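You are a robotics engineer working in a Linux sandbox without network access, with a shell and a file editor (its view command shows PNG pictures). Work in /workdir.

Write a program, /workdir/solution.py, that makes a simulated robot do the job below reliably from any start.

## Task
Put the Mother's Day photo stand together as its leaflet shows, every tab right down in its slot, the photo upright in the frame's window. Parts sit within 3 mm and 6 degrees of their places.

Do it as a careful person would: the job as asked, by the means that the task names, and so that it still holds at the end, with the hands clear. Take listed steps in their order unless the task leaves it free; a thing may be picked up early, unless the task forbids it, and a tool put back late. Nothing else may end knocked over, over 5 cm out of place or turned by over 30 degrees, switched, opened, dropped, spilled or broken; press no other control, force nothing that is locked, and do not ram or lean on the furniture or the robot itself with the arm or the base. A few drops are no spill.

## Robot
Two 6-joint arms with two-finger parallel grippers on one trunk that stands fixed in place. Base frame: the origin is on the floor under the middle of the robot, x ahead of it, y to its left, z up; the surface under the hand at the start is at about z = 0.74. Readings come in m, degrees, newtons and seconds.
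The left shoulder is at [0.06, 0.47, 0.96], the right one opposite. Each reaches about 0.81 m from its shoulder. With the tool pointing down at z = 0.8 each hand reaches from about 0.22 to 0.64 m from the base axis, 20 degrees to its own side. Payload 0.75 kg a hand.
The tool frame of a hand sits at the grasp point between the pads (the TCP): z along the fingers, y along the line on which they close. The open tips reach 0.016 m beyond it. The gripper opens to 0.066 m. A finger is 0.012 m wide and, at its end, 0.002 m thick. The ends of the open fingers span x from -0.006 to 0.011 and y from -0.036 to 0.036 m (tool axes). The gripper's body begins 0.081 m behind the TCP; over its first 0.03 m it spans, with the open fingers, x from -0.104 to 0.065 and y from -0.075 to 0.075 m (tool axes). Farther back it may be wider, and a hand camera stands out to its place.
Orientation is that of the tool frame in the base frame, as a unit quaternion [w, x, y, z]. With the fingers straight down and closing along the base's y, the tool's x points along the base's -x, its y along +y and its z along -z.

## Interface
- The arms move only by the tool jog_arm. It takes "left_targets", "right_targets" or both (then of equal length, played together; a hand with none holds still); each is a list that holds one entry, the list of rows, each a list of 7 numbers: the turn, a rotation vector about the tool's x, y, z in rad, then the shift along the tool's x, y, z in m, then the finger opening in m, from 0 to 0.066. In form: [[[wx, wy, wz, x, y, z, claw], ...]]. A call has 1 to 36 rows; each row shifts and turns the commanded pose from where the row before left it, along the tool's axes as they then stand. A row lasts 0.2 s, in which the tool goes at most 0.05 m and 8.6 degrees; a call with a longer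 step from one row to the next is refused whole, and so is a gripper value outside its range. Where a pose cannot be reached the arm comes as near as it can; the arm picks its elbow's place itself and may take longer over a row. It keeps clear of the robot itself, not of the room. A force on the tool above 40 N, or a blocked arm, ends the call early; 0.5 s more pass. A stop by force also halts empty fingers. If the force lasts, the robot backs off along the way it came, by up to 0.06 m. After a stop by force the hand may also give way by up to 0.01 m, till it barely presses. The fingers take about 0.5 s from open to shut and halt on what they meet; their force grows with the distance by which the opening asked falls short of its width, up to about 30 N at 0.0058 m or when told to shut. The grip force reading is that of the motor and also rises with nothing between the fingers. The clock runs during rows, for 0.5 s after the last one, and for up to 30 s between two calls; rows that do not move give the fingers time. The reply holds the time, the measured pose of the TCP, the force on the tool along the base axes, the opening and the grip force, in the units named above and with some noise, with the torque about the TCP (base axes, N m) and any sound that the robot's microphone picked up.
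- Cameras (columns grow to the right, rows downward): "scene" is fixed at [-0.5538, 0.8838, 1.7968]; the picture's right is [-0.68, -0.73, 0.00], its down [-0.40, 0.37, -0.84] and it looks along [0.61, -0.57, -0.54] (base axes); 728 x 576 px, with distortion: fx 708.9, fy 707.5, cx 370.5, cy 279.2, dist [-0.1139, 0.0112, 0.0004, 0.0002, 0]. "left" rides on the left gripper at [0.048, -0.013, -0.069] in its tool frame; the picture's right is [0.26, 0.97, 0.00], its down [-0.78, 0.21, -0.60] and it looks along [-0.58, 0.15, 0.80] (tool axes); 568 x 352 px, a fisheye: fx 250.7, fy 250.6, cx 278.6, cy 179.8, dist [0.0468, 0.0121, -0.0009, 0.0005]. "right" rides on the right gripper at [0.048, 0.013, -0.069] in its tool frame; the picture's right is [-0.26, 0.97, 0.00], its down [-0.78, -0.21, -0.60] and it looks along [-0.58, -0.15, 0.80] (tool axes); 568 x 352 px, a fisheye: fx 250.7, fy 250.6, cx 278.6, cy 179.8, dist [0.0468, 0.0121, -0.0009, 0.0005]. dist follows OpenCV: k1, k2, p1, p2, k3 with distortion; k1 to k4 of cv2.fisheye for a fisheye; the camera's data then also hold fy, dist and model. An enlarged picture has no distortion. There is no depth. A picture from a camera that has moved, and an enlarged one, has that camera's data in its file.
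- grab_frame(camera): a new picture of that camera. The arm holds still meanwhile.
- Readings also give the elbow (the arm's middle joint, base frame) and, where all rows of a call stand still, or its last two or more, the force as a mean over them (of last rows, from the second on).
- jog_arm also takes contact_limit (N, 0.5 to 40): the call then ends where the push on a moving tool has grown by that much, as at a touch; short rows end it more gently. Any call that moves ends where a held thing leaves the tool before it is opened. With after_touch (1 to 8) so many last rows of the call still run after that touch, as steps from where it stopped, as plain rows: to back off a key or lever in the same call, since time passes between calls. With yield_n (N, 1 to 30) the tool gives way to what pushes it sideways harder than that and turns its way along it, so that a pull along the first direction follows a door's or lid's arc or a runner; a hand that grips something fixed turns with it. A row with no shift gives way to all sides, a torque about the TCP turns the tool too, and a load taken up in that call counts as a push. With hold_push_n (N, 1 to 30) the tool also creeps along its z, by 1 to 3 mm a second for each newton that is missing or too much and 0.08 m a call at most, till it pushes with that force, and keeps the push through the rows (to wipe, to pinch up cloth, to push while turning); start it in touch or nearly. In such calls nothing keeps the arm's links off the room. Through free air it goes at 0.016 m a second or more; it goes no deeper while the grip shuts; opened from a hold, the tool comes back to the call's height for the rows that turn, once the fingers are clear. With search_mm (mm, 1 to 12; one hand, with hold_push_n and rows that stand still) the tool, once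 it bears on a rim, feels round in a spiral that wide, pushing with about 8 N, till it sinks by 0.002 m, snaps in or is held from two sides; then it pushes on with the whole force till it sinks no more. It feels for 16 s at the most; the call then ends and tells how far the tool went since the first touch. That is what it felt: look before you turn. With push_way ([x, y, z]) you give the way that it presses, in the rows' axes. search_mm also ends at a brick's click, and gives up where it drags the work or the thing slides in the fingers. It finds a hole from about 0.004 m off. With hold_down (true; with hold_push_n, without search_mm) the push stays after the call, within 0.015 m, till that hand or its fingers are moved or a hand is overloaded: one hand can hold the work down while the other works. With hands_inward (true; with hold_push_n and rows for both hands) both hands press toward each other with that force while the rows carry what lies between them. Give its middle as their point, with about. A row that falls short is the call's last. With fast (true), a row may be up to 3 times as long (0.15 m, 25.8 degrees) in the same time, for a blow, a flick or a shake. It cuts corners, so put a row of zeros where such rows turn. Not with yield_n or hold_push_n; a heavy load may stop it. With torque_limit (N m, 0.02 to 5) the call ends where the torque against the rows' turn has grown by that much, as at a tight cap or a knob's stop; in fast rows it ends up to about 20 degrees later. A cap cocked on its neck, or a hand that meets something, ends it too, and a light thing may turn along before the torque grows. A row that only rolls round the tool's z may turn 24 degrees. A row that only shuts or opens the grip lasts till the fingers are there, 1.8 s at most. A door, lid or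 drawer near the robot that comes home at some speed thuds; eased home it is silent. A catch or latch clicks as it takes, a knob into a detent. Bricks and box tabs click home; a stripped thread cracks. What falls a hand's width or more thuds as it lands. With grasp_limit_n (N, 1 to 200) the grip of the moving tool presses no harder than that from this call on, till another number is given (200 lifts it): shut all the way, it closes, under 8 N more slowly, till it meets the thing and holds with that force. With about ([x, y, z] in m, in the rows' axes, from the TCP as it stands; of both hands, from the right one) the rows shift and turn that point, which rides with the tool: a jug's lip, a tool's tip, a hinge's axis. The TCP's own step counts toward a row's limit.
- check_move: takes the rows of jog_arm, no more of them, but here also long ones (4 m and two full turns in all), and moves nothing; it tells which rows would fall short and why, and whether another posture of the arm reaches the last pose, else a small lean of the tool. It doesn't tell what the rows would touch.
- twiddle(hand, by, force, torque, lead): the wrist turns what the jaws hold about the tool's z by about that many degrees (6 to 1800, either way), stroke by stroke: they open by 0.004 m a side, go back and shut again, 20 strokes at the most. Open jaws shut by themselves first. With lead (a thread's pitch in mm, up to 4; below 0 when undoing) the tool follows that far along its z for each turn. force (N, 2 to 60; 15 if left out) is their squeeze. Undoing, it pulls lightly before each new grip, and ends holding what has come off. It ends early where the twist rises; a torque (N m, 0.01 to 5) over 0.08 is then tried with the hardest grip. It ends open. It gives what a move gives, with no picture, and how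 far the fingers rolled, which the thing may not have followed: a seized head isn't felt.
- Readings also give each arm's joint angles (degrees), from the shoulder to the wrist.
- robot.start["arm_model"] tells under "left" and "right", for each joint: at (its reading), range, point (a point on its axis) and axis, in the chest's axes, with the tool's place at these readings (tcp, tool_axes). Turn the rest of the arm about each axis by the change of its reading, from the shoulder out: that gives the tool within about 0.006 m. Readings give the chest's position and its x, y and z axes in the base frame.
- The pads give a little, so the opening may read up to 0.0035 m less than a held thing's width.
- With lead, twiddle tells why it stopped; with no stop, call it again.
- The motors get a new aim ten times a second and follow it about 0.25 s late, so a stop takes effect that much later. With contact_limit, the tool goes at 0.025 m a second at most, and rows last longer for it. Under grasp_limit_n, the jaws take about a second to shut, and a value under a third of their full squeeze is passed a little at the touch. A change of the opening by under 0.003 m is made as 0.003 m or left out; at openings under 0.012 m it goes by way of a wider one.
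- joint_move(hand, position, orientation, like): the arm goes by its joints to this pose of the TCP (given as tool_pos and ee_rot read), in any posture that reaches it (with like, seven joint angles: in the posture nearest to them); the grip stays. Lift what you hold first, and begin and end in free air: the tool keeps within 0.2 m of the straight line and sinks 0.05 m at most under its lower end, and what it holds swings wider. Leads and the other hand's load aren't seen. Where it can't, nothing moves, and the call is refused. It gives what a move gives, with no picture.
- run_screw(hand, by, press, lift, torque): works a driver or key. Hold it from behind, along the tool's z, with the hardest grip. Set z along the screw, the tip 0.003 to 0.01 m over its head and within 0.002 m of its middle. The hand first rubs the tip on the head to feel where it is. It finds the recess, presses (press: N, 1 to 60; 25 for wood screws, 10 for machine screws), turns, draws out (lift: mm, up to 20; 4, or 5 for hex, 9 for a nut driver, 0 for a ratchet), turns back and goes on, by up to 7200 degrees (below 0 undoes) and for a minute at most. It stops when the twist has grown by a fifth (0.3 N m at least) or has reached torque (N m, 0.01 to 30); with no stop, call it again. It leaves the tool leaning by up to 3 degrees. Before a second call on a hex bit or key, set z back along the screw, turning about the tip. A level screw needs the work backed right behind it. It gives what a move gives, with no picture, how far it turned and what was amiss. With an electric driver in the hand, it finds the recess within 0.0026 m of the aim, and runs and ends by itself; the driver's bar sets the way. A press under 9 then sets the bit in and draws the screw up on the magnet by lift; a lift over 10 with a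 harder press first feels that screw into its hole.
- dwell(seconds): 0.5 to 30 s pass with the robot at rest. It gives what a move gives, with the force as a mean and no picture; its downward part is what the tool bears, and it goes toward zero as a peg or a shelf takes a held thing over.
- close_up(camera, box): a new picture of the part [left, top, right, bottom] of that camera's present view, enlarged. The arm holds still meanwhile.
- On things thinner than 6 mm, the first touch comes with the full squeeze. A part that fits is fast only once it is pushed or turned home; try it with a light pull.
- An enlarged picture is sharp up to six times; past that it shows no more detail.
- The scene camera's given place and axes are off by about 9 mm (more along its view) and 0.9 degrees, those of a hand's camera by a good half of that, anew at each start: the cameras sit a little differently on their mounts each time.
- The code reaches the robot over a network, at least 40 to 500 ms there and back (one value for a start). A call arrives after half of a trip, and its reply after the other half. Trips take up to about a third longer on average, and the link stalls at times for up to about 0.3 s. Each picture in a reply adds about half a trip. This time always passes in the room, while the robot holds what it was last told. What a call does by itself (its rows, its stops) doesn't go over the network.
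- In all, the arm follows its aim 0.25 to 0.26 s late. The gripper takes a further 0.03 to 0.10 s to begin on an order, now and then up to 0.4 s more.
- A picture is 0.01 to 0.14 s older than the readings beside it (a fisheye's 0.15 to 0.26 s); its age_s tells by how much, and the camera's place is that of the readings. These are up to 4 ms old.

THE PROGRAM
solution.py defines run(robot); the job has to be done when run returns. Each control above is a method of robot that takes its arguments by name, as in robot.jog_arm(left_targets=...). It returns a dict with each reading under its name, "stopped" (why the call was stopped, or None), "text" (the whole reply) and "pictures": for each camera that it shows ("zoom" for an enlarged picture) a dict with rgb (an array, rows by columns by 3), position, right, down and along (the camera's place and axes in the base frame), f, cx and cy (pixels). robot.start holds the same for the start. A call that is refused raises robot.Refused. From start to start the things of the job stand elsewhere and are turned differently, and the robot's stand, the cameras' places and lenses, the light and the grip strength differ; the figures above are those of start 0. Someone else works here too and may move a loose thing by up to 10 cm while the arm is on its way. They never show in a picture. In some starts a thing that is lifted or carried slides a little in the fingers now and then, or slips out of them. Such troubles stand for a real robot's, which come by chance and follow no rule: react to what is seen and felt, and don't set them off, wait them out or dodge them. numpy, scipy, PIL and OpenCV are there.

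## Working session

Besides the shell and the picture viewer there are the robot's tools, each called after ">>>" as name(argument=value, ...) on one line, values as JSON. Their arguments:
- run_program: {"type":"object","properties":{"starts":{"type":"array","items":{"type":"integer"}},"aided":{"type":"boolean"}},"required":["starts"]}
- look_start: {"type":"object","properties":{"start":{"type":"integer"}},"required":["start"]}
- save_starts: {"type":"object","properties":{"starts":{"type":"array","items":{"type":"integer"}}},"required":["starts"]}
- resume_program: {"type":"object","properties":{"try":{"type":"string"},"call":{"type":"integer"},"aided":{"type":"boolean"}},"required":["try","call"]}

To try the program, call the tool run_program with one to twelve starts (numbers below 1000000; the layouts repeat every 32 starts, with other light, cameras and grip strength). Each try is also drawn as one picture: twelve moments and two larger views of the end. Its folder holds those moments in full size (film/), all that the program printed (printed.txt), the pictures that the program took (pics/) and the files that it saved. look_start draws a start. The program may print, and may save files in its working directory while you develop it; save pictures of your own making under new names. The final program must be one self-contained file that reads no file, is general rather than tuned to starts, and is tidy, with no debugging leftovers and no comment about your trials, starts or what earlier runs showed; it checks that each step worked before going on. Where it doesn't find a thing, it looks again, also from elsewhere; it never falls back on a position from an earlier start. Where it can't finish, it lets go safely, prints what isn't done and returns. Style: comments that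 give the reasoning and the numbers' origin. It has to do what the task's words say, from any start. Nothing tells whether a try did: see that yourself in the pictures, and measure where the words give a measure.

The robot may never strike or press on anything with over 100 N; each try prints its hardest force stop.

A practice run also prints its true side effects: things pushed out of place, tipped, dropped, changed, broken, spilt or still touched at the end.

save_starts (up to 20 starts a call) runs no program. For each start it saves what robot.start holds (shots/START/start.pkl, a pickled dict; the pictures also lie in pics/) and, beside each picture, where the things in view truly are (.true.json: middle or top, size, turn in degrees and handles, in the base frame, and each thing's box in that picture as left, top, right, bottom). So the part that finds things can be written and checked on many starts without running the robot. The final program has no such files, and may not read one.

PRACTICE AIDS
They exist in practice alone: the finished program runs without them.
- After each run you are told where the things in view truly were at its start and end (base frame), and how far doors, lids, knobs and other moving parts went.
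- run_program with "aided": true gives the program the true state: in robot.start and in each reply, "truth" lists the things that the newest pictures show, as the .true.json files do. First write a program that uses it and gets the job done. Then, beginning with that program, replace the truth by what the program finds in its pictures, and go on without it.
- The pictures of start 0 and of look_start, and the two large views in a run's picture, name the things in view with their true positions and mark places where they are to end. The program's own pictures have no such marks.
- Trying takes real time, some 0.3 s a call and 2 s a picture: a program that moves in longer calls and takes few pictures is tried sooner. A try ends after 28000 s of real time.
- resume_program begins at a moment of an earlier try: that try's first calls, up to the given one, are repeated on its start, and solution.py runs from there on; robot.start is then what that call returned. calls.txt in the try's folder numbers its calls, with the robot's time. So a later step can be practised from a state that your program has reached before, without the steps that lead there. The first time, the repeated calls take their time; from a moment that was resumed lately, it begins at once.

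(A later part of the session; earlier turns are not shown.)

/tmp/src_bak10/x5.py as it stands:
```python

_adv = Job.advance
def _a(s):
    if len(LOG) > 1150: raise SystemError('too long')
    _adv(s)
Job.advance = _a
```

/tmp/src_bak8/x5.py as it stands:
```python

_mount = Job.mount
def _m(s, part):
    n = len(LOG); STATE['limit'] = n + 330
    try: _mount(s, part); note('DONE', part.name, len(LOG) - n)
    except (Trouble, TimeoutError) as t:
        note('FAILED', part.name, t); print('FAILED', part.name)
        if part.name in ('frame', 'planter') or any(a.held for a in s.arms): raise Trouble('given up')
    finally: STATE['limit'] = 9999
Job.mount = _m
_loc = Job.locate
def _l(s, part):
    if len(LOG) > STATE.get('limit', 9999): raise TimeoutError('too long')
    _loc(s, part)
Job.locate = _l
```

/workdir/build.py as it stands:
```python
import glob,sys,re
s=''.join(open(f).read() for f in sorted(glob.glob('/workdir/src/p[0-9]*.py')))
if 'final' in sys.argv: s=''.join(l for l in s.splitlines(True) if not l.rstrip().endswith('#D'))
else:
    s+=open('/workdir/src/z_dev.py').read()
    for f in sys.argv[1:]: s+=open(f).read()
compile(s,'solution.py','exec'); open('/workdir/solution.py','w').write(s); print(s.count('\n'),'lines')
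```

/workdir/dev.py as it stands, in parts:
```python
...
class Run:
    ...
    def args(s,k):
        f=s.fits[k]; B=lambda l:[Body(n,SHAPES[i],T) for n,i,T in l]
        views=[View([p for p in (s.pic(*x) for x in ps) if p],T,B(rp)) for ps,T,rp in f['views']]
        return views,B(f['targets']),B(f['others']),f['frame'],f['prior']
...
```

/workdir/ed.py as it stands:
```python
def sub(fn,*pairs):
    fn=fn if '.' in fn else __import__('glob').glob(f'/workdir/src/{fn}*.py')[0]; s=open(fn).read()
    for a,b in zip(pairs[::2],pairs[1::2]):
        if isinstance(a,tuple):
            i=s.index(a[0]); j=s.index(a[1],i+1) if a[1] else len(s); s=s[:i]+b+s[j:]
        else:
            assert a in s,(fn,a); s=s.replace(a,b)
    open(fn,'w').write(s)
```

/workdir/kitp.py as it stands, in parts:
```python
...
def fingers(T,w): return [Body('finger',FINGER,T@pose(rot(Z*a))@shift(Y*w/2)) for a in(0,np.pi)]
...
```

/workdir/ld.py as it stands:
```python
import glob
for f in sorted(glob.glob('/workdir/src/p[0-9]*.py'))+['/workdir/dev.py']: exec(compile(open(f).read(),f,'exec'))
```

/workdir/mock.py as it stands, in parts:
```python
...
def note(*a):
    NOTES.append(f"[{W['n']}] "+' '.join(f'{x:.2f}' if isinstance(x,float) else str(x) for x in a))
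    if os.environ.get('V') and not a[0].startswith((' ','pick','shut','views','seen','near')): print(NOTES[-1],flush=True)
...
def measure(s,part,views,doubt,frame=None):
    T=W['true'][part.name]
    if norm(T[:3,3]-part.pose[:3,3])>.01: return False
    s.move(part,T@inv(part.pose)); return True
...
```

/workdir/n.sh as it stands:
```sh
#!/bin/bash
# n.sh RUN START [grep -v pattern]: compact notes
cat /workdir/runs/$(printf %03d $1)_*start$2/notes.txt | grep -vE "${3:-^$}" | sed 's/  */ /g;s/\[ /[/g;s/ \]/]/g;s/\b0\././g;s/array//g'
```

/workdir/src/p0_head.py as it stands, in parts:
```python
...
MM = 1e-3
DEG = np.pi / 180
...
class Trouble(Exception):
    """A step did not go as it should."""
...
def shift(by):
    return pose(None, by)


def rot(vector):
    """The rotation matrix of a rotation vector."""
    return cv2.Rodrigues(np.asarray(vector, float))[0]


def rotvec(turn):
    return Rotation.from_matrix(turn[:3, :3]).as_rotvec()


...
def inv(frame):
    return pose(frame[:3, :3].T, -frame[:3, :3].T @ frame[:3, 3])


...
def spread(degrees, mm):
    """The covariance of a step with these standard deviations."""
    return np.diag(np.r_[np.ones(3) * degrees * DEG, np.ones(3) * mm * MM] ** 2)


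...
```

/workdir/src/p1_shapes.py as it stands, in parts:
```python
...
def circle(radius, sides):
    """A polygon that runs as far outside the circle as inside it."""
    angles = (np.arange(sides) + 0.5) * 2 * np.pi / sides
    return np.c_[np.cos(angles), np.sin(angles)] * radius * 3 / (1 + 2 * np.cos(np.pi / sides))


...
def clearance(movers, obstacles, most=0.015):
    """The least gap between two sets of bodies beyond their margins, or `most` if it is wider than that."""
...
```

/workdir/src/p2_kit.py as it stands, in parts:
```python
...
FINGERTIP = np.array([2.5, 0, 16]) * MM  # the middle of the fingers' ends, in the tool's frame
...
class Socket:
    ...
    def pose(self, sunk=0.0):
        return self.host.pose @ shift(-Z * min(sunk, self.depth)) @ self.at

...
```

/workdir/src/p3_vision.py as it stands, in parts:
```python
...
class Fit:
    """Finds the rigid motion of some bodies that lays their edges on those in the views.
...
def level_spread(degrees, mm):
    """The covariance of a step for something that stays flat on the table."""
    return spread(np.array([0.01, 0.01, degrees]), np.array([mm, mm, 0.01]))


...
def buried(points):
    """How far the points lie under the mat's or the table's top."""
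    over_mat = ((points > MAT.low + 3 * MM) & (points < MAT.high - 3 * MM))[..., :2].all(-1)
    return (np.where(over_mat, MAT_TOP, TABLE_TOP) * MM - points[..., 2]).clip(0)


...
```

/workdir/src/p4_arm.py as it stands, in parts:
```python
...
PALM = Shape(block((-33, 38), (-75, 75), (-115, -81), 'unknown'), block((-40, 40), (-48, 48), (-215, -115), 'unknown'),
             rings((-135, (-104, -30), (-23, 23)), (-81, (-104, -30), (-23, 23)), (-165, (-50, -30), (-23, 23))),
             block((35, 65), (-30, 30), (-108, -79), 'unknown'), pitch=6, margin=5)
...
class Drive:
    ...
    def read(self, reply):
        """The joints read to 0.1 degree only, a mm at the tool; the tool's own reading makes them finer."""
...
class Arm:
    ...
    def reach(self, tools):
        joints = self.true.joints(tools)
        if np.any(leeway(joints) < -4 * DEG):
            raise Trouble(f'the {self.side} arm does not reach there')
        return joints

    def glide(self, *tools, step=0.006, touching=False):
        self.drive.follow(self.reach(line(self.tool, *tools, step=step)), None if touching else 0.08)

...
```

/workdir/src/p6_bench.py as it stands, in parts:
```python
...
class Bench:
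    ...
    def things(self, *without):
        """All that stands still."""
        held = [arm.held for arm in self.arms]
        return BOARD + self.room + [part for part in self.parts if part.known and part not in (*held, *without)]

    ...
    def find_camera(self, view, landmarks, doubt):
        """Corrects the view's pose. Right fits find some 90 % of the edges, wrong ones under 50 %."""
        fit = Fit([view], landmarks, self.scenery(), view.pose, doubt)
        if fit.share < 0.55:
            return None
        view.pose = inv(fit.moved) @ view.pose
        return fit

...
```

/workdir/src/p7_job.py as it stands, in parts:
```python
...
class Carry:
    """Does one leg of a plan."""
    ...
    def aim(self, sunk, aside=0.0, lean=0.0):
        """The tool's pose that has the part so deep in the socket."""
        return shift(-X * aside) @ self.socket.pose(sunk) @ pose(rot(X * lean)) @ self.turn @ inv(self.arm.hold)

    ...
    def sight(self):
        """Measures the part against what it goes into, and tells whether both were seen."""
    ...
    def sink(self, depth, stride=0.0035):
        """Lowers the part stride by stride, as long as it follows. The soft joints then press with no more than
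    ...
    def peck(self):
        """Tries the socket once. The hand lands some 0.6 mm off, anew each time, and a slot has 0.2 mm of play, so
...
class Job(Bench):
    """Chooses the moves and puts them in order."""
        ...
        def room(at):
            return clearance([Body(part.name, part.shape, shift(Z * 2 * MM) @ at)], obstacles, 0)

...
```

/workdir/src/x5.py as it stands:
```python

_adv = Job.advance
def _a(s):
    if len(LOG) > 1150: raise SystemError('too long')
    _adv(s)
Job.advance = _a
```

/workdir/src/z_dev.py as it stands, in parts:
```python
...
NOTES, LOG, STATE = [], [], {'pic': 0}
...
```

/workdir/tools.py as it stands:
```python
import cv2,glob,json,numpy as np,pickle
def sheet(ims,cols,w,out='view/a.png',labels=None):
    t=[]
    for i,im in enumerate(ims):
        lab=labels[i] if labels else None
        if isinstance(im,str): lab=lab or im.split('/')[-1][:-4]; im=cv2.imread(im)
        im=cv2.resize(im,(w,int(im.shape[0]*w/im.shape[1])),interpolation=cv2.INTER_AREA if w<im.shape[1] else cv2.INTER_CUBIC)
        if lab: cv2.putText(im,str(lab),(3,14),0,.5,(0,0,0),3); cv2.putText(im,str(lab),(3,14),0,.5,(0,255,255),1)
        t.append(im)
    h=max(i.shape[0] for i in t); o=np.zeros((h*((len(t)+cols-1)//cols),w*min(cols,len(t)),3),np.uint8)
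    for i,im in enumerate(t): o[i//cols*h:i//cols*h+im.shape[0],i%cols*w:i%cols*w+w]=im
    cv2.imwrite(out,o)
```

```bash
cd /workdir && grep -E "IN .* (8|9|1[0-9])$" runs/030_*/notes.txt | sed 's/runs.030_//;s/.notes.txt//'; f=$(grep -lE "IN dress form 12" runs/030_*/notes.txt); grep -vE 'fit|views|pick|shut' $f | grep -B24 "IN dress form 12" | sed 's/  */ /g;s/\[ /[/g;s/ \]/]/g;s/\b0\././g'
```

```text
start13:[402] IN hat 8
start23:[389] IN dress form 12
start29:[426] IN hat 10
start5:[461] IN left letter M 12
start9:[557] IN right letter M 8
[321] near [1.11 .13 4.93] peck [.38 -.27 -.42 1.83 .67 -1.31] [1.8 .8 2.7]
[322] sink [.07 -.05 .06 2.06 .6 -1.51] [-7.3 -3.9 1.8]
[325] near [-.12 -.23 2.28] peck [.08 -.02 .09 .61 .4 -2.34] [1.4 .2 2.]
[326] sink [.15 .06 .04 .6 .51 -2.44] [-3.5 -4.8 4.9]
[333] seen True True [-.36 .17 -.51 -.8 .01 12.07]
[335] near [1.71 -.19 5.75] peck [.34 . -.67 1.97 .32 .43] [-1.8 -.6 3.4]
[338] near [.87 1.46 5.29] peck [.14 -.1 -.08 .54 .07 -1.12] [-.1 -.9 1.7]
[339] sink [.19 -.13 .02 .98 .16 -2.02] [-4.1 -3.8 2.3]
[346] seen True True [.76 .12 .83 1.32 1.74 11.41]
[348] near [1.22 .85 7.03] peck [.33 -.52 -.12 1.62 1.47 .27] [1.9 .8 3.1]
[351] near [.91 -.13 4.08] peck [.09 -.34 -.27 2.34 -.16 .15] [1.2 1.3 2.8]
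[358] seen True True [-.33 .23 .11 -.54 -1.03 8.45]
[360] near [-.97 .46 4.83] peck [.27 -.1 -.23 .86 1.03 -.81] [1.6 -.8 4.8]
[361] sink [.12 .1 .09 .97 1.19 -1.] [-8.1 -5.7 3.4]
[364] near [-.65 .78 3.32] peck [.36 .33 -.28 -.43 .78 -.02] [-4.6 -2.5 4.]
[370] seen True True [-.95 -.03 .35 -1.33 -.98 7.99]
[372] near [.99 .76 4.62] peck [.22 -.17 -.17 1.34 .12 .17] [1. 1.3 2.4]
[375] near [.71 -.34 3.69] peck [.28 -.44 .01 1.64 .5 .18] [1.2 -1. 3.2]
[381] seen True True [.04 -.39 -.02 .75 -.09 9.77]
[383] near [-.26 1.66 3.93] peck [.11 -.01 -.05 .42 .91 -1.33] [1.7 .4 2.5]
[384] sink [.25 .14 -.19 .51 1.02 -1.53] [-6.6 -4.2 4.1]
[387] near [.63 .04 4.42] peck [.04 .02 -.17 .48 .29 -1.54] [2.1 -.1 2.5]
[388] sink [.05 .1 -.12 .38 .6 -5.58] [-3.7 -1.8 .7]
[389] sink [.06 -.19 -.2 1.21 .94 -13.16] [.3 -.7 3.9]
[389] IN dress form 12
```

```bash
cd /workdir && python3 - <<'E'
from ed import sub
sub('p7', """        if not inside:
            arm.glide(shift(Z * (0.004""", """        if not inside:
            self.swivel_back()
            arm.glide(shift(Z * (0.004""",
"    def put(self):\n", '''    def swivel_back(self):
        """Each miss may turn the part by some degrees between the pads, and the hand has to lean to make up for it.
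        So while the tab bears on the rim, the hand turns back to the grip that was planned."""
        arm, planned = self.arm, self.socket.pose() @ self.station.turn @ self.leg.grip.tool
        swivel = rotvec(inv(arm.tool) @ planned)[1]
        if abs(swivel) > 4 * DEG and not self.kind.round:
            back = shift(FINGERTIP) @ pose(rot(Y * swivel)) @ shift(-FINGERTIP)
            arm.glide(shift(-Z * 2 * MM) @ arm.tool @ back, step=0.0015, touching=True)
            arm.hold = inv(arm.tool) @ self.part.pose
            note('SWIVEL', swivel / DEG, arm.drive.force)  #D

    def has_room(self):
        """Whether palm and arm keep off everything, with the part as it now sits in the fingers."""
        bodies = self.arm.bodies(self.arm.reach(self.aim(self.depth)))[4:]
        note('room', clearance(bodies, self.bench.things()) / MM, rotvec(inv(self.aim(0)) @ self.socket.pose() @ self.station.turn @ self.leg.grip.tool) / DEG)  #D
        return clearance(bodies, self.bench.things(), 0) > MM - PALM.margin

    def put(self):
''',
("            if (attempt % 2 == 0", "            if self.peck():"), """            if not any(self.sight() and self.has_room() for _ in range(3)):
                raise Trouble(f'the {self.part.name} is not seen as it should sit over its place')
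""",
"        for size in np.linspace(0.3, 1, 80) if", "        for size in np.linspace(0.3, 1, 240) if",
"""            if best[0] > 2 + 6 * size and min(map(room, way)) > room(start) - MM:
""", """            if best[0] > 2 + 6 * size and not falls(step[3:]) and min(map(room, way)) > room(start) - MM:
""",
"""        for size in np.linspace(0.3""", """        def falls(by):  # off the mat's edge, if the slide ends a cm off
            underfoot = bloom[:3, 3] * (1, 1, 0)
            return buried(underfoot + by + np.c_[circle(0.012, 8), np.zeros(8)]).min() < buried(underfoot)

        for size in np.linspace(0.3""")
sub('p6', "    def watch(self, arm, sets", '''    def find_base(self, views, doubt):
        """Tells whether the base shows, and notes where it has slid to. A low view shows little of the board and may
        be some mm off, so each is then made true at the base."""
        seen = self.measure(self.base, views, doubt)
        for view in views if seen else ():
            self.find_camera(view, [self.base], spread(0.03, 2))
        return seen

    def watch(self, arm, sets''',
"        self.measure(self.base, views, level_spread(1.5, 3))\n", "        self.find_base(views, level_spread(1.5, 3))\n",
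"if not self.measure(base, views, level_spread(5, 8)):", "if not self.find_base(views, level_spread(5, 8)):")
E
cat > src/x6.py <<'E'

# frame and letters only; the first pecks of the O and the right M are made to miss
Job.unfinished = lambda s: [p for p in s.parts[2:3] + s.parts[7:10] if p.socket is not p.home]
Job.cornered = lambda s, p: False
_peck, _aim = Carry.peck, Carry.aim
def _pk(s):
    s.n = getattr(s, 'n', 0) + 1
    s.off = 0.002 * (s.n <= {'letter O': 9, 'right letter M': 5}.get(s.part.name, 0))
    try: return _peck(s)
    finally: s.off = 0
Carry.peck = _pk
Carry.aim = lambda s, *a, **k: shift(X * getattr(s, 'off', 0)) @ _aim(s, *a, **k)
_adv = Job.advance
def _a(s):
    if len(LOG) > 560: raise SystemError('too long')
    _adv(s)
Job.advance = _a
E
sed -i 's/1150/1500/' src/x5.py
export OMP_NUM_THREADS=1; (python3 mock.py 15 4 > /tmp/m1 2>&1 &); python3 mock.py 23 29; sleep 5; cat /tmp/m1; python3 build.py src/x6.py
```

```text
23 652 71s ok 
29 692 43s ok 
2188 lines
```

```bash
sleep 30; cat /tmp/m1
```

```text
15 765 185s Stopped, because no grip was found that brings the tall rose to its place.  {'no grip was found that brings the tall rose to its place': 12}
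4 658 34s ok 
```

>>> run_program(starts=[15,29,1,6], aided=true)

```text
start 15: the program ran to its end; ended at 1304 s after 487 calls; force stops 0; side effects: none; picture: runs/031_start15/film.png
truly, at the start (base frame, m): pocket frame middle [0.587, 0.259, 0.831], turned -90.0 degrees; mounted photo middle [0.504, 0.259, 0.81], turned -90.0 degrees; heart crest middle [0.417, 0.259, 0.779], turned -90.0 degrees; sloping strut middle [0.571, -0.341, 0.799], turned -90.0 degrees; navy dress form middle [0.587, -0.241, 0.84], turned -90.0 degrees; little sun hat middle [0.401, 0.06, 0.757], turned -53.0 degrees; letter m middle [0.497, -0.206, 0.772], turned -90.0 degrees; letter o middle [0.497, -0.336, 0.773], turned -90.0 degrees; letter m middle [0.497, -0.271, 0.772], turned -90.0 degrees; matchbox planter middle [0.302, -0.07, 0.763], turned -162.0 degrees; short paper rose middle [0.593, -0.128, 0.758], turned -34.0 degrees; short paper rose middle [0.635, -0.304, 0.753], turned -60.0 degrees; tall paper rose middle [0.641, -0.227, 0.746], turned -28.0 degrees; photo stand project board middle [0.462, -0.006, 0.753], turned -90.0 degrees; slotted base middle [0.502, -0.006, 0.759], turned -90.0 degrees; photo stand leaflet middle [0.767, 0.072, 0.873], turned -85.0 degrees
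truly, at the end (base frame, m): pocket frame middle [0.518, 0.052, 0.838], turned -90.0 degrees; mounted photo middle [0.505, 0.259, 0.81], turned -90.0 degrees; heart crest middle [0.417, 0.259, 0.779], turned -90.0 degrees; sloping strut middle [0.571, -0.341, 0.799], turned -90.0 degrees; navy dress form middle [0.587, -0.241, 0.84], turned -90.0 degrees; little sun hat middle [0.401, 0.06, 0.757], turned -53.0 degrees; letter m middle [0.475, 0.017, 0.779], turned -90.0 degrees; letter o middle [0.476, 0.054, 0.779], turned -90.0 degrees; letter m middle [0.476, 0.091, 0.779], turned -90.0 degrees; matchbox planter middle [0.302, -0.07, 0.763], turned -162.0 degrees; short paper rose middle [0.587, -0.137, 0.758], turned -34.0 degrees; short paper rose middle [0.636, -0.305, 0.753], turned -60.0 degrees; tall paper rose middle [0.641, -0.227, 0.746], turned -28.0 degrees; cardboard base middle [0.602, 0.482, 0.745], turned 107.0 degrees
The photo stand is put together.
487 calls 1423 s, cpu 83

start 29: the program ran to its end; ended at 1938 s after 597 calls; force stops 0; side effects: none; picture: runs/031_start29/film.png
truly, at the start (base frame, m): pocket frame middle [0.587, 0.259, 0.831], turned -90.0 degrees; mounted photo middle [0.504, 0.259, 0.81], turned -90.0 degrees; heart crest middle [0.417, 0.259, 0.779], turned -90.0 degrees; sloping strut middle [0.571, -0.341, 0.799], turned -90.0 degrees; navy dress form middle [0.587, -0.241, 0.84], turned -90.0 degrees; little sun hat middle [0.606, 0.033, 0.757], turned -173.0 degrees; letter m middle [0.497, -0.206, 0.772], turned -90.0 degrees; letter o middle [0.497, -0.336, 0.773], turned -90.0 degrees; letter m middle [0.497, -0.271, 0.772], turned -90.0 degrees; matchbox planter middle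 [0.403, 0.124, 0.763], turned -176.0 degrees; short paper rose middle [0.444, -0.26, 0.758], turned 178.0 degrees; short paper rose middle [0.331, -0.306, 0.758], turned -39.0 degrees; tall paper rose middle [0.619, -0.073, 0.754], turned -68.0 degrees; photo stand project board middle [0.462, -0.006, 0.753], turned -90.0 degrees; slotted base middle [0.502, -0.006, 0.759], turned -90.0 degrees
truly, at the end (base frame, m): pocket frame middle [0.51, 0.05, 0.838], turned -90.0 degrees; mounted photo middle [0.504, 0.259, 0.81], turned -90.0 degrees; sloping strut middle [0.571, -0.341, 0.799], turned -90.0 degrees; navy dress form middle [0.587, -0.241, 0.84], turned -90.0 degrees; little sun hat middle [0.606, 0.033, 0.757], turned -173.0 degrees; letter m middle [0.497, -0.206, 0.772], turned -90.0 degrees; letter o middle [0.518, -0.336, 0.763], turned -90.0 degrees; letter m middle [0.497, -0.271, 0.772], turned -90.0 degrees; matchbox planter middle [0.403, 0.124, 0.763], turned -176.0 degrees; short paper rose middle [0.444, -0.256, 0.758], turned 178.0 degrees; short paper rose middle [0.329, -0.308, 0.758], turned -39.0 degrees; tall paper rose middle [0.623, -0.076, 0.753], turned -71.0 degrees
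Stopped, because the letter O is elsewhere.
Not in place: letter O, left letter M, right letter M.
597 calls 1519 s, cpu 136

start 1: the program ran to its end; ended at 896 s after 321 calls; force stops 0; side effects: none; picture: runs/031_start1/film.png
truly, at the start (base frame, m): pocket frame middle [0.587, 0.259, 0.831], turned -90.0 degrees; mounted photo middle [0.504, 0.259, 0.81], turned -90.0 degrees; heart crest middle [0.417, 0.259, 0.779], turned -90.0 degrees; sloping strut middle [0.571, -0.341, 0.799], turned -90.0 degrees; navy dress form middle [0.587, -0.241, 0.84], turned -90.0 degrees; little sun hat middle [0.318, 0.199, 0.757], turned 50.0 degrees; letter m middle [0.497, -0.206, 0.772], turned -90.0 degrees; letter o middle [0.497, -0.336, 0.773], turned -90.0 degrees; letter m middle [0.497, -0.271, 0.772], turned -90.0 degrees; matchbox planter middle [0.389, 0.001, 0.763], turned -2.0 degrees; short paper rose middle [0.416, -0.483, 0.749], turned 173.0 degrees; short paper rose middle [0.331, -0.144, 0.758], turned 179.0 degrees; tall paper rose middle [0.617, -0.106, 0.755], turned -17.0 degrees; photo stand project board middle [0.462, -0.006, 0.753], turned -90.0 degrees; slotted base middle [0.502, -0.006, 0.759], turned -90.0 degrees
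truly, at the end (base frame, m): pocket frame middle [0.518, 0.046, 0.838], turned -91.0 degrees; mounted photo middle [0.504, 0.259, 0.81], turned -90.0 degrees; heart crest middle [0.417, 0.259, 0.779], turned -90.0 degrees; sloping strut middle [0.571, -0.341, 0.799], turned -90.0 degrees; navy dress form middle [0.587, -0.241, 0.84], turned -90.0 degrees; little sun hat middle [0.318, 0.199, 0.757], turned 50.0 degrees; letter m middle [0.476, 0.011, 0.779], turned -90.0 degrees; letter o middle [0.476, 0.047, 0.779], turned -91.0 degrees; letter m middle [0.476, 0.084, 0.779], turned -91.0 degrees; matchbox planter middle [0.389, 0.001, 0.763], turned -2.0 degrees; short paper rose middle [0.416, -0.483, 0.749], turned 173.0 degrees; short paper rose middle [0.331, -0.139, 0.758], turned 179.0 degrees; tall paper rose middle [0.617, -0.106, 0.756], turned -17.0 degrees; cardboard base middle [0.577, 0.455, 0.745], turned 92.0 degrees
The photo stand is put together.
321 calls 908 s, cpu 65

start 6: the program ran to its end; ended at 1612 s after 572 calls; force stops 0; side effects: none; picture: runs/031_start6/film.png
truly, at the start (base frame, m): pocket frame middle [0.537, 0.259, 0.831], turned -90.0 degrees; mounted photo middle [0.454, 0.259, 0.81], turned -90.0 degrees; heart crest middle [0.367, 0.259, 0.779], turned -90.0 degrees; sloping strut middle [0.521, -0.341, 0.799], turned -90.0 degrees; navy dress form middle [0.537, -0.241, 0.84], turned -90.0 degrees; little sun hat middle [0.554, -0.055, 0.757], turned 179.0 degrees; letter m middle [0.447, -0.206, 0.772], turned -90.0 degrees; letter o middle [0.447, -0.336, 0.773], turned -90.0 degrees; letter m middle [0.447, -0.271, 0.772], turned -90.0 degrees; matchbox planter middle [0.311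, -0.16, 0.763], turned 175.0 degrees; short paper rose middle [0.491, -0.204, 0.758], turned -46.0 degrees; short paper rose middle [0.295, 0.042, 0.758], turned -25.0 degrees; tall paper rose middle [0.403, -0.328, 0.755], turned 167.0 degrees; slotted base middle [0.452, -0.006, 0.759], turned -90.0 degrees; photo stand project board middle [0.412, -0.006, 0.753], turned -90.0 degrees; photo stand leaflet middle [0.724, 0.027, 0.873], turned -97.0 degrees
truly, at the end (base frame, m): pocket frame middle [0.468, 0.056, 0.838], turned -91.0 degrees; mounted photo middle [0.455, 0.259, 0.81], turned -90.0 degrees; heart crest middle [0.367, 0.259, 0.779], turned -90.0 degrees; sloping strut middle [0.521, -0.341, 0.799], turned -90.0 degrees; navy dress form middle [0.537, -0.241, 0.84], turned -90.0 degrees; little sun hat middle [0.554, -0.055, 0.757], turned 180.0 degrees; letter m middle [0.425, 0.022, 0.779], turned -91.0 degrees; letter o middle [0.425, 0.058, 0.779], turned -91.0 degrees; letter m middle [0.426, 0.095, 0.779], turned -91.0 degrees; matchbox planter middle [0.311, -0.16, 0.763], turned 175.0 degrees; short paper rose middle [0.486, -0.209, 0.758], turned -46.0 degrees; short paper rose middle [0.292, 0.034, 0.758], turned -25.0 degrees; tall paper rose middle [0.403, -0.328, 0.756], turned 167.0 degrees; cardboard base middle [0.547, 0.469, 0.745], turned 96.0 degrees
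The photo stand is put together.
572 calls 1736 s, cpu 98
```

```bash
cd /workdir; ./n.sh 31 29 'fit|views|pick|shut|checkpoint|sighting' | sed -n '/ADVANCE letter O/,$p' | cut -c1-150 | head -90
```

```text
[85] ADVANCE letter O 
[85] PLAN letter O 1.40 [('right', .0305, ([.71, . , -.71]))]
[108] seen True False [-.23 .1 .23 .24 -.61 11.2]
[114] seen True False [-.23 .1 .2 .33 -.54 11.2]
[120] seen True False [-.23 .1 .21 -.49 -.22 11.2]
[120] BACK OUT the letter O is not seen as it should sit over its place
[132] seen True True [-.16 2.22 .34 -1.66 -1.32 10.71]
[132] room 10.41 [-.05 -2.39 -.22]
[134] near [2.61 .74 3.61] peck [.09 -.37 .23 3.33 1.06 -1.08] [-1.1 -1. 5.9]
[135] sink [-.1 -.38 .1 6.35 1.46 -1.02] [-5.3 -2.7 6.4]
[141] seen True True [-.32 4.83 -.43 -.96 -1.74 8.63]
[141] room -.80 [-.34 -7.09 -.21]
[143] near [2.21 .83 3.66] peck [-.07 -.01 -. 1.94 .3 -1.59] [-4. .4 5.8]
[144] sink [.07 -.26 -.27 4.04 .06 -1.65] [-4.7 -2.4 7.]
[145] SWIVEL -7.35 [-.7 -.2 -3.6]
[151] seen True True [-.14 -.27 -.03 -.42 -.27 8.96]
[151] room 15.00 [-.65 .44 -.12]
[153] near [.68 .1 3.75] peck [.22 -.3 -.22 3.85 .32 -2.05] [-3. .3 2.4]
[154] sink [.21 -.16 .04 6.25 .88 -4.03] [-5. -1.4 5.3]
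[155] sink [.29 -1.28 -.32 10. 1.25 -8.17] [-6.7 -3.2 12.7]
[156] sink [.33 -1.05 .06 12.57 1.69 -9.56] [-6.5 -3.1 9.3]
[157] sink [.47 -.88 -.08 15.26 1.86 -10.79] [-7.5 -3. 9.3]
[158] sink [.23 -.64 .06 16.88 1.64 -11.84] [-5. -2.3 7.3]
[159] sink [.01 -.5 -. 18.53 1.56 -13.28] [-5.3 -2.8 7.]
[159] IN letter O 3
[167] seen True False [. . . . . -13.]
[167] TROUBLE the letter O is not seen as it should sit over its place
[180] INSPECT []
[180] ADVANCE letter O 
[252] TROUBLE the letter O is elsewhere
[265] INSPECT []
[265] ADVANCE letter O 
[341] TROUBLE the letter O is nowhere to be seen
[353] INSPECT []
[353] ADVANCE letter O 
[364] PLAN letter O inf []
[364] TROUBLE no grip was found that brings the letter O to its place
[377] INSPECT []
[377] ADVANCE letter O 
[390] PLAN letter O inf []
[390] TROUBLE no grip was found that brings the letter O to its place
[403] INSPECT []
[403] ADVANCE letter O 
[414] PLAN letter O inf []
[414] TROUBLE no grip was found that brings the letter O to its place
[426] INSPECT []
[426] ADVANCE letter O 
[499] TROUBLE the letter O is elsewhere
[512] INSPECT []
[512] ADVANCE letter O 
[595] TROUBLE the letter O is elsewhere
```

```bash
cd /workdir && cat v.py; ./n.sh 31 29 'pick|shut|checkpoint|sighting' | sed -n '/ADVANCE letter O/,/BACK OUT/p' | grep -E 'letter O|views' | cut -c1-120 | head -20; sed -n '/^class Run/,/^def /p' dev.py | head -30
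```

```text
exec(open('ld.py').read())
import sys
r=Run(sys.argv[1]); ims=[]
for a in sys.argv[2:]:
    ims+=[r.pic(int(a[1:])).rgb[...,::-1].astype(np.uint8)] if a[0]=='p' else r.show(int(a.rstrip('z')),a[-1]=='z')
c=int(os.environ.get('C',min(len(ims),3))); sheet(ims,c,int(os.environ.get('W',1700))//c)
[85] ADVANCE letter O 
[85] PLAN letter O 1.40 [('right', .0305, ([.71, . , -.71]))]
[92] fit122 letter O .99 69 [.19 .03 -.08 -.07 . .02]
[108] views [-12. 223. 108.] [-171. 139. 99.]
[108] fit130 letter O .34 165 [-.05 -.37 -.07 .72 -.13 .62]
[108] fit131 letter O .33 207 [-1.19 -10.14 -1.62 1.48 1.47 2.25]
[114] views [-171. 139. 99.] [97. 165. 138.]
[114] fit139 letter O .31 213 [-.12 -4.76 -.06 -1.64 .5 .21]
[114] fit140 letter O .41 203 [-.48 -8.19 -1.81 .93 -.02 -.63]
[120] views [97. 165. 138.] [-101. 170. 81.]
[120] fit148 letter O .31 216 [-.1 -2.39 -.05 -.48 .53 1.39]
[120] fit149 letter O .39 202 [-1.55 -1.16 -1.03 -.19 1.16 1.53]
[120] BACK OUT the letter O is not seen as it should sit over its place
[180] ADVANCE letter O 
[192] fit193 letter O .17 588 [.08 .66 -.17 .01 . -.62]
[192] fit194 letter O .11 646 [.99 -1.21 .63 -.12 -.22 -.37]
[192] fit195 letter O .15 753 [1.35 2.34 .45 .15 -.41 .49]
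[192] fit196 letter O .17 567 [1.4 1.97 1.01 .15 -.19 -.51]
[204] fit220 letter O .01 591 [.19 .05 -. .01 -.03 .03]
[204] fit221 letter O .01 621 [.05 -.08 .08 -.01 -. .47]
class Run:
    def __init__(s,n):
        n,_,st=str(n).partition('.'); s.dir=sorted(glob.glob(f'/workdir/runs/{int(n):03d}_*'+('start'+st if st else '')))[0]; s.log,s.fits,s.moves=pickle.load(open(s.dir+'/log.pkl','rb'))
    def pic(s,i,tint=None):
        fs=[f for f in sorted(glob.glob(s.dir+'/pics/*.png'),key=lambda f:int(f.split('/')[-1].split('_')[0]))]
        ids=[k+1 for k,l in enumerate(s.log) if l[2]['pictures']]; f=[fs[len(fs)-len(ids)+ids.index(i)]] if i in ids else []
        if not f: return None
        d=dict(list(s.log[i-1][2]['pictures'].values())[0]); d['rgb']=cv2.imread(f[0])[...,::-1]; p=Picture(d); p.id=i
        if tint is not None: p.tint=tint
        return p
    def args(s,k):
        f=s.fits[k]; B=lambda l:[Body(n,SHAPES[i],T) for n,i,T in l]
        views=[View([p for p in (s.pic(*x) for x in ps) if p],T,B(rp)) for ps,T,rp in f['views']]
        return views,B(f['targets']),B(f['others']),f['frame'],f['prior']
    def fit(s,k): return Fit(*s.args(k),*s.fits[k]['a'],**s.fits[k]['k'])
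    def show(s,k,zoom=False):
        f=s.fit(k); print(k,round(f.share,2),f.count,f.step/UNITS)
        return [draw(v,p,None,fit=f) for v in f.views for p in v.pictures if not(zoom and p.model)]
def loadstate(fn,robot=None):
```

```bash
cd /workdir && W=1400 C=2 python3 v.py 31.29 130z 148z
```

```text
130 0.34 165 [-0.05 -0.37 -0.07  0.72 -0.13  0.62]
148 0.31 216 [-0.1  -2.39 -0.05 -0.48  0.53  1.39]
```

View /workdir/view/a.png

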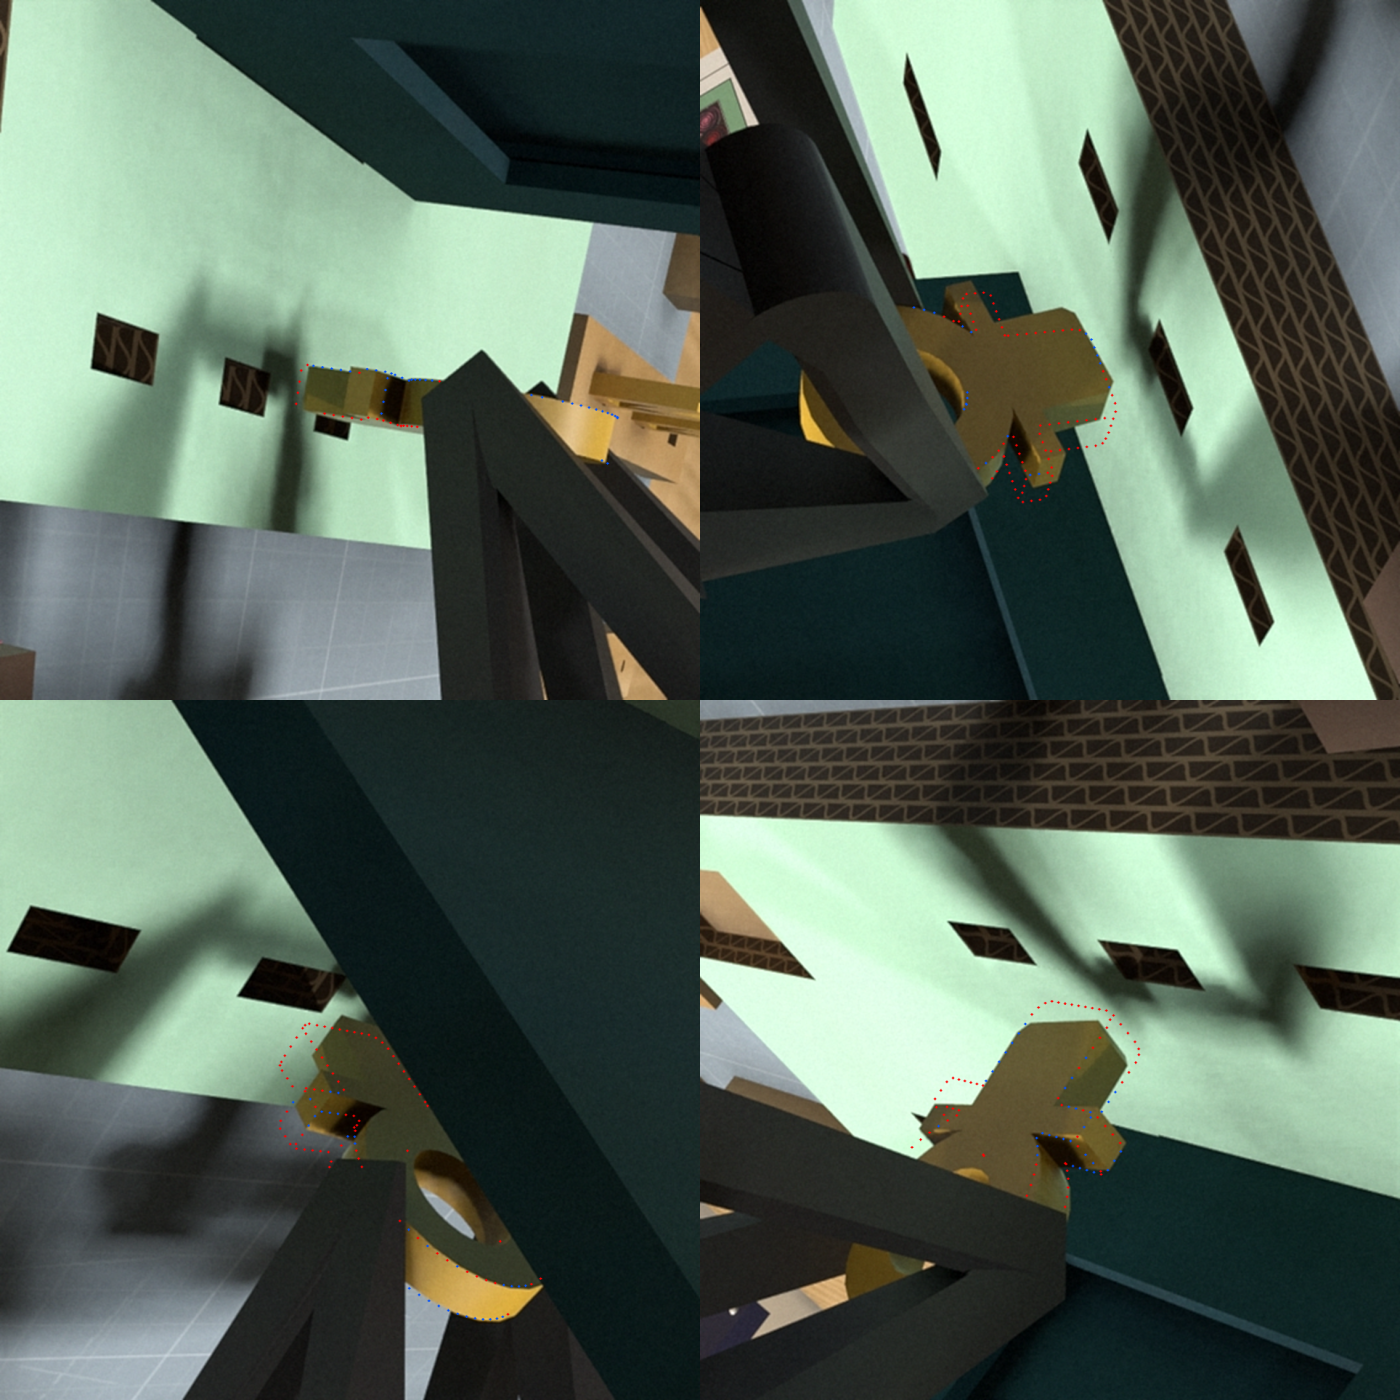

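```bash
cd /workdir && cat > h7.py <<'E'
exec(open('ld.py').read())
import sys
for st in map(int,sys.argv[1:]):
    r=Run(f'31.{st}'); out=[]
    for k,f in enumerate(r.fits):
        if f['targets'][0][0]=='letter O' and abs(f['prior'][1,1]-(3*DEG)**2)<1e-9 and len(out)<7:
            v,t,o,fr,pr=r.args(k); ax=t[0].pose[:3,0]@fr[:3,:3]; pr=pr.copy(); pr[:3,:3]+=np.outer(ax,ax)*(5*DEG)**2
            g=Fit(v,t,o,fr,pr,spacing=5); out.append(f"{k}:{f['share']:.2f}>{g.share:.2f} roll {g.step[:3]@ax/DEG:.1f}")
    print(st,' | '.join(out))
E
export OMP_NUM_THREADS=1; python3 h7.py 29 15 & python3 h7.py 1 6; wait; cat m1.py | head -60
```

```text
1 162:0.37>0.48 roll 6.3 | 171:0.39>0.55 roll 6.4 | 180:0.48>0.76 roll 6.3
6 138:0.75>0.78 roll 2.0 | 146:0.59>0.58 roll 1.2 | 154:0.67>0.68 roll 0.9 | 162:0.49>0.51 roll 0.6 | 171:0.43>0.47 roll 0.7 | 180:0.63>0.63 roll 0.6 | 188:0.70>0.68 roll 0.5
29 130:0.34>0.73 roll -9.0 | 139:0.31>0.66 roll -9.1 | 148:0.31>0.65 roll -9.2 | 156:0.77>0.95 roll -9.1 | 163:0.72>0.97 roll -8.9 | 170:0.55>0.95 roll -8.8
15 146:0.37>0.53 roll 5.3 | 155:0.40>0.57 roll 5.4 | 164:0.55>0.57 roll 0.4 | 173:0.57>0.57 roll 0.1 | 181:0.56>0.56 roll -0.0 | 189:0.64>0.63 roll 0.2 | 197:0.64>0.63 roll 0.1
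for f in ['src/p0_head.py','src/p1_shapes.py','src/p3_vision.py','kitp.py','dev.py']: exec(compile(open(f).read(),f,'exec'))
CAM={'left':pose(np.array([[0.25669,-0.77508,-0.57739],[0.9665,0.20602,0.1531],[0.00028,-0.59734,0.80199]]),[.0482,-.01235,-.0675]),
'right':pose(np.array([[-0.25682,-0.77505,-0.57736],[0.96646,-0.20603,-0.15331],[-0.00014,-0.59737,0.80197]]),[.04806,.01355,-.0695])}
def getviews(run,O):
    V=[]
    for h,js in picgroups(run):
        T=shift(-np.array(O))@campose(js[0]); v=View([Picture(j) for j in js],T,fingers(T@inv(CAM[h]),0)); v.h=h; v.read=T; V.append(v)
    return V
def setpose(v,T):
    for b in v.robot_parts: b.pose=T@inv(v.pose)@b.pose
    v.pose=T
def loc(v,B,R,prior,zoom=False,rules=True):
    v.balance(B+R)
    f=Fit([v if zoom else View(v.pictures[:1],v.pose,v.robot_parts)],B,R,v.pose,prior,rules=rules); T=v.pose; f.after=inv(f.moved)@v.pose; return f
from scipy.spatial import cKDTree
def bundle(V,build,p,free,widths,sig=3.,rules=True,others=lambda v:[TABLE],campri=spread(1,5),verbose=True):
    """build(p, i) -> bodies for view i (cached by caller)"""
    p=dict(p)
    for width in widths:
        Bs=build(p); pert=[build({**p,k:p[k]+.01}) for k in free]
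        H=np.eye(len(free))/sig**2; g=np.zeros(len(free)); st=[]; res=[]; trees={}
        for vi,v in enumerate(V):
            sel=(lambda b:b[vi]) if isinstance(Bs[0],list) else (lambda b:b)
            B=sel(Bs); Jc=[];Jp=[];r=[];w=[]
            for pic in v.pictures:
                sc=max(pic.focal[0]/400,1)
                for kind in [Edges]+[Rules]*rules:
                    e=kind(v,pic,B,others(v),int(3+2.5*width*sc),5)
                    if not len(e.points): continue
                    _,J=e.slopes(v.pose,np.zeros(6)); Jw=J[:,3:]@v.pose[:3,:3].T
                    W=e.score/(1+(e.offset/(width*sc))**2)**2; k=np.arange(len(J)),W.argmax(1)
                    jp=np.zeros((len(J),len(free)))
                    for bi,b in enumerate(B):
                        m=e.owner==bi
                        if not m.any(): continue
                        for ki,Bp in enumerate(pert):
                            b2=sel(Bp)[bi]
                            if id(b2) not in trees:
                                same=b2.shape.planes.shape==b.shape.planes.shape and np.array_equal(b2.shape.planes,b.shape.planes) and np.array_equal(b2.pose,b.pose)
                                if same: trees[id(b2)]=None
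                                else:
                                    a=b2.shape.marks[:,1]@b2.pose[:3,:3].T; trees[id(b2)]=cKDTree(np.c_[apply(b2.pose,b2.shape.marks[:,0]),abs(a)*.02])
                            t=trees[id(b2)]
                            if t is None: continue
                            d=t.data[t.query(np.c_[e.points[m],abs(e.along[m])*.02],k=4)[1]][...,:3]-e.points[m][:,None]; a=e.along[m][:,None]; d-=(d*a).sum(-1,keepdims=True)*a
                            d=d[np.arange(len(d)),norm(d).argmin(1)]; d[norm(d)>5e-5]=0
                            jp[m,ki]=(Jw[m]*d).sum(1)/.01
                    Jc.append(J);Jp.append(jp);r.append(e.offset[k]);w.append(W[k])
            if not Jc: st.append(None); continue
            Jc,Jp,r,w=np.vstack(Jc),np.vstack(Jp),np.hstack(r),np.hstack(w)
            A=np.linalg.inv(Jc.T*w@Jc+np.linalg.inv(campri)); C=Jc.T*w@Jp; gc=Jc.T@(w*r)
            H+=Jp.T*w@Jp-C.T@A@C; g+=Jp.T@(w*r)-C.T@A@gc; st.append((A,C,gc)); res.append((np.sqrt((w*r*r).sum()/w.sum()),w.mean()))
        d=np.linalg.solve(H,g)
        for k,x in zip(free,d): p[k]=float(p[k]+x)
        for v,s in zip(V,st):
            if s: setpose(v,v.pose@inv(motion(s[0]@(s[2]-s[1]@d))))
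    if verbose:
        print(np.array(res).T); sd=np.sqrt(np.diag(np.linalg.inv(H)))
        print(' '.join(f'{k}={p[k]:.2f}'+(f'({s:.1f})' if s>.15 else '') for k,s in zip(free,sd)))
    return p
```

```bash
cd /workdir && W=1400 C=2 python3 v.py 31.6 171z 138z
```

```text
171 0.43 210 [-0.14  0.14  0.06 -0.24 -0.18  0.12]
138 0.75 119 [-0.25  0.31  0.5  -0.15  1.13  0.66]
```

View /workdir/view/a.png

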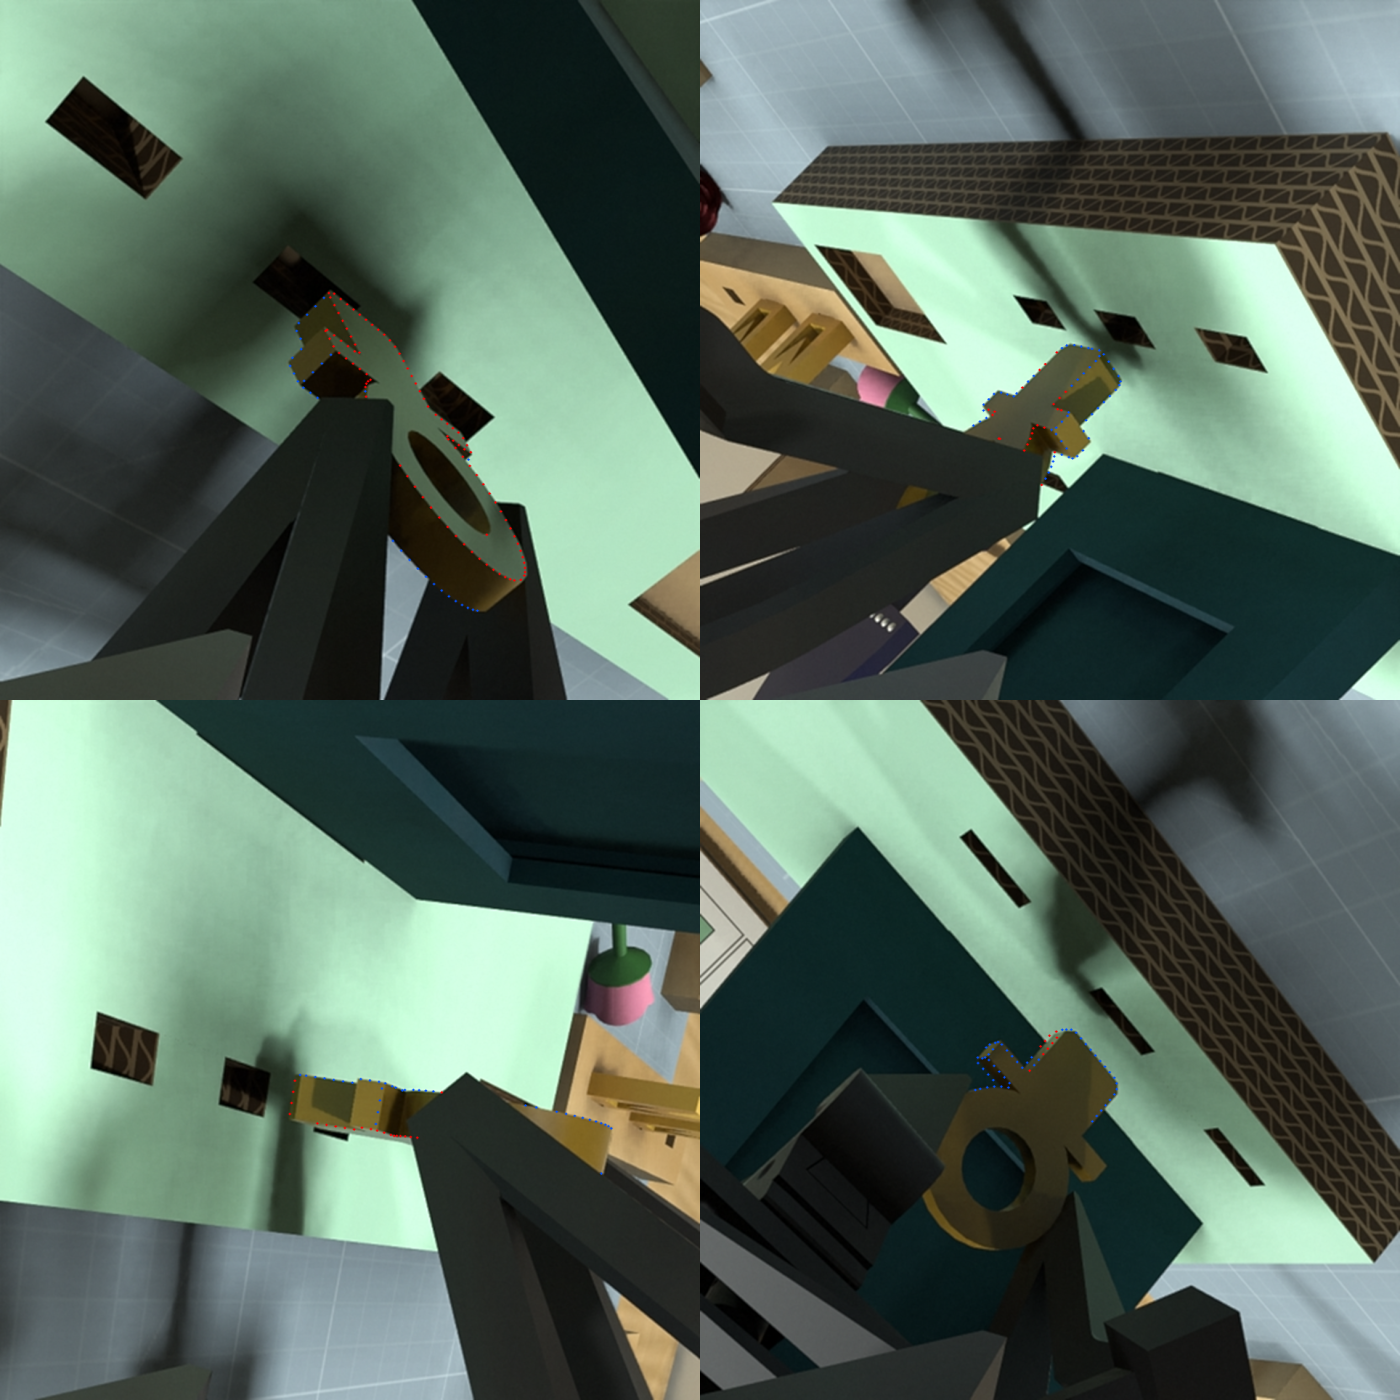

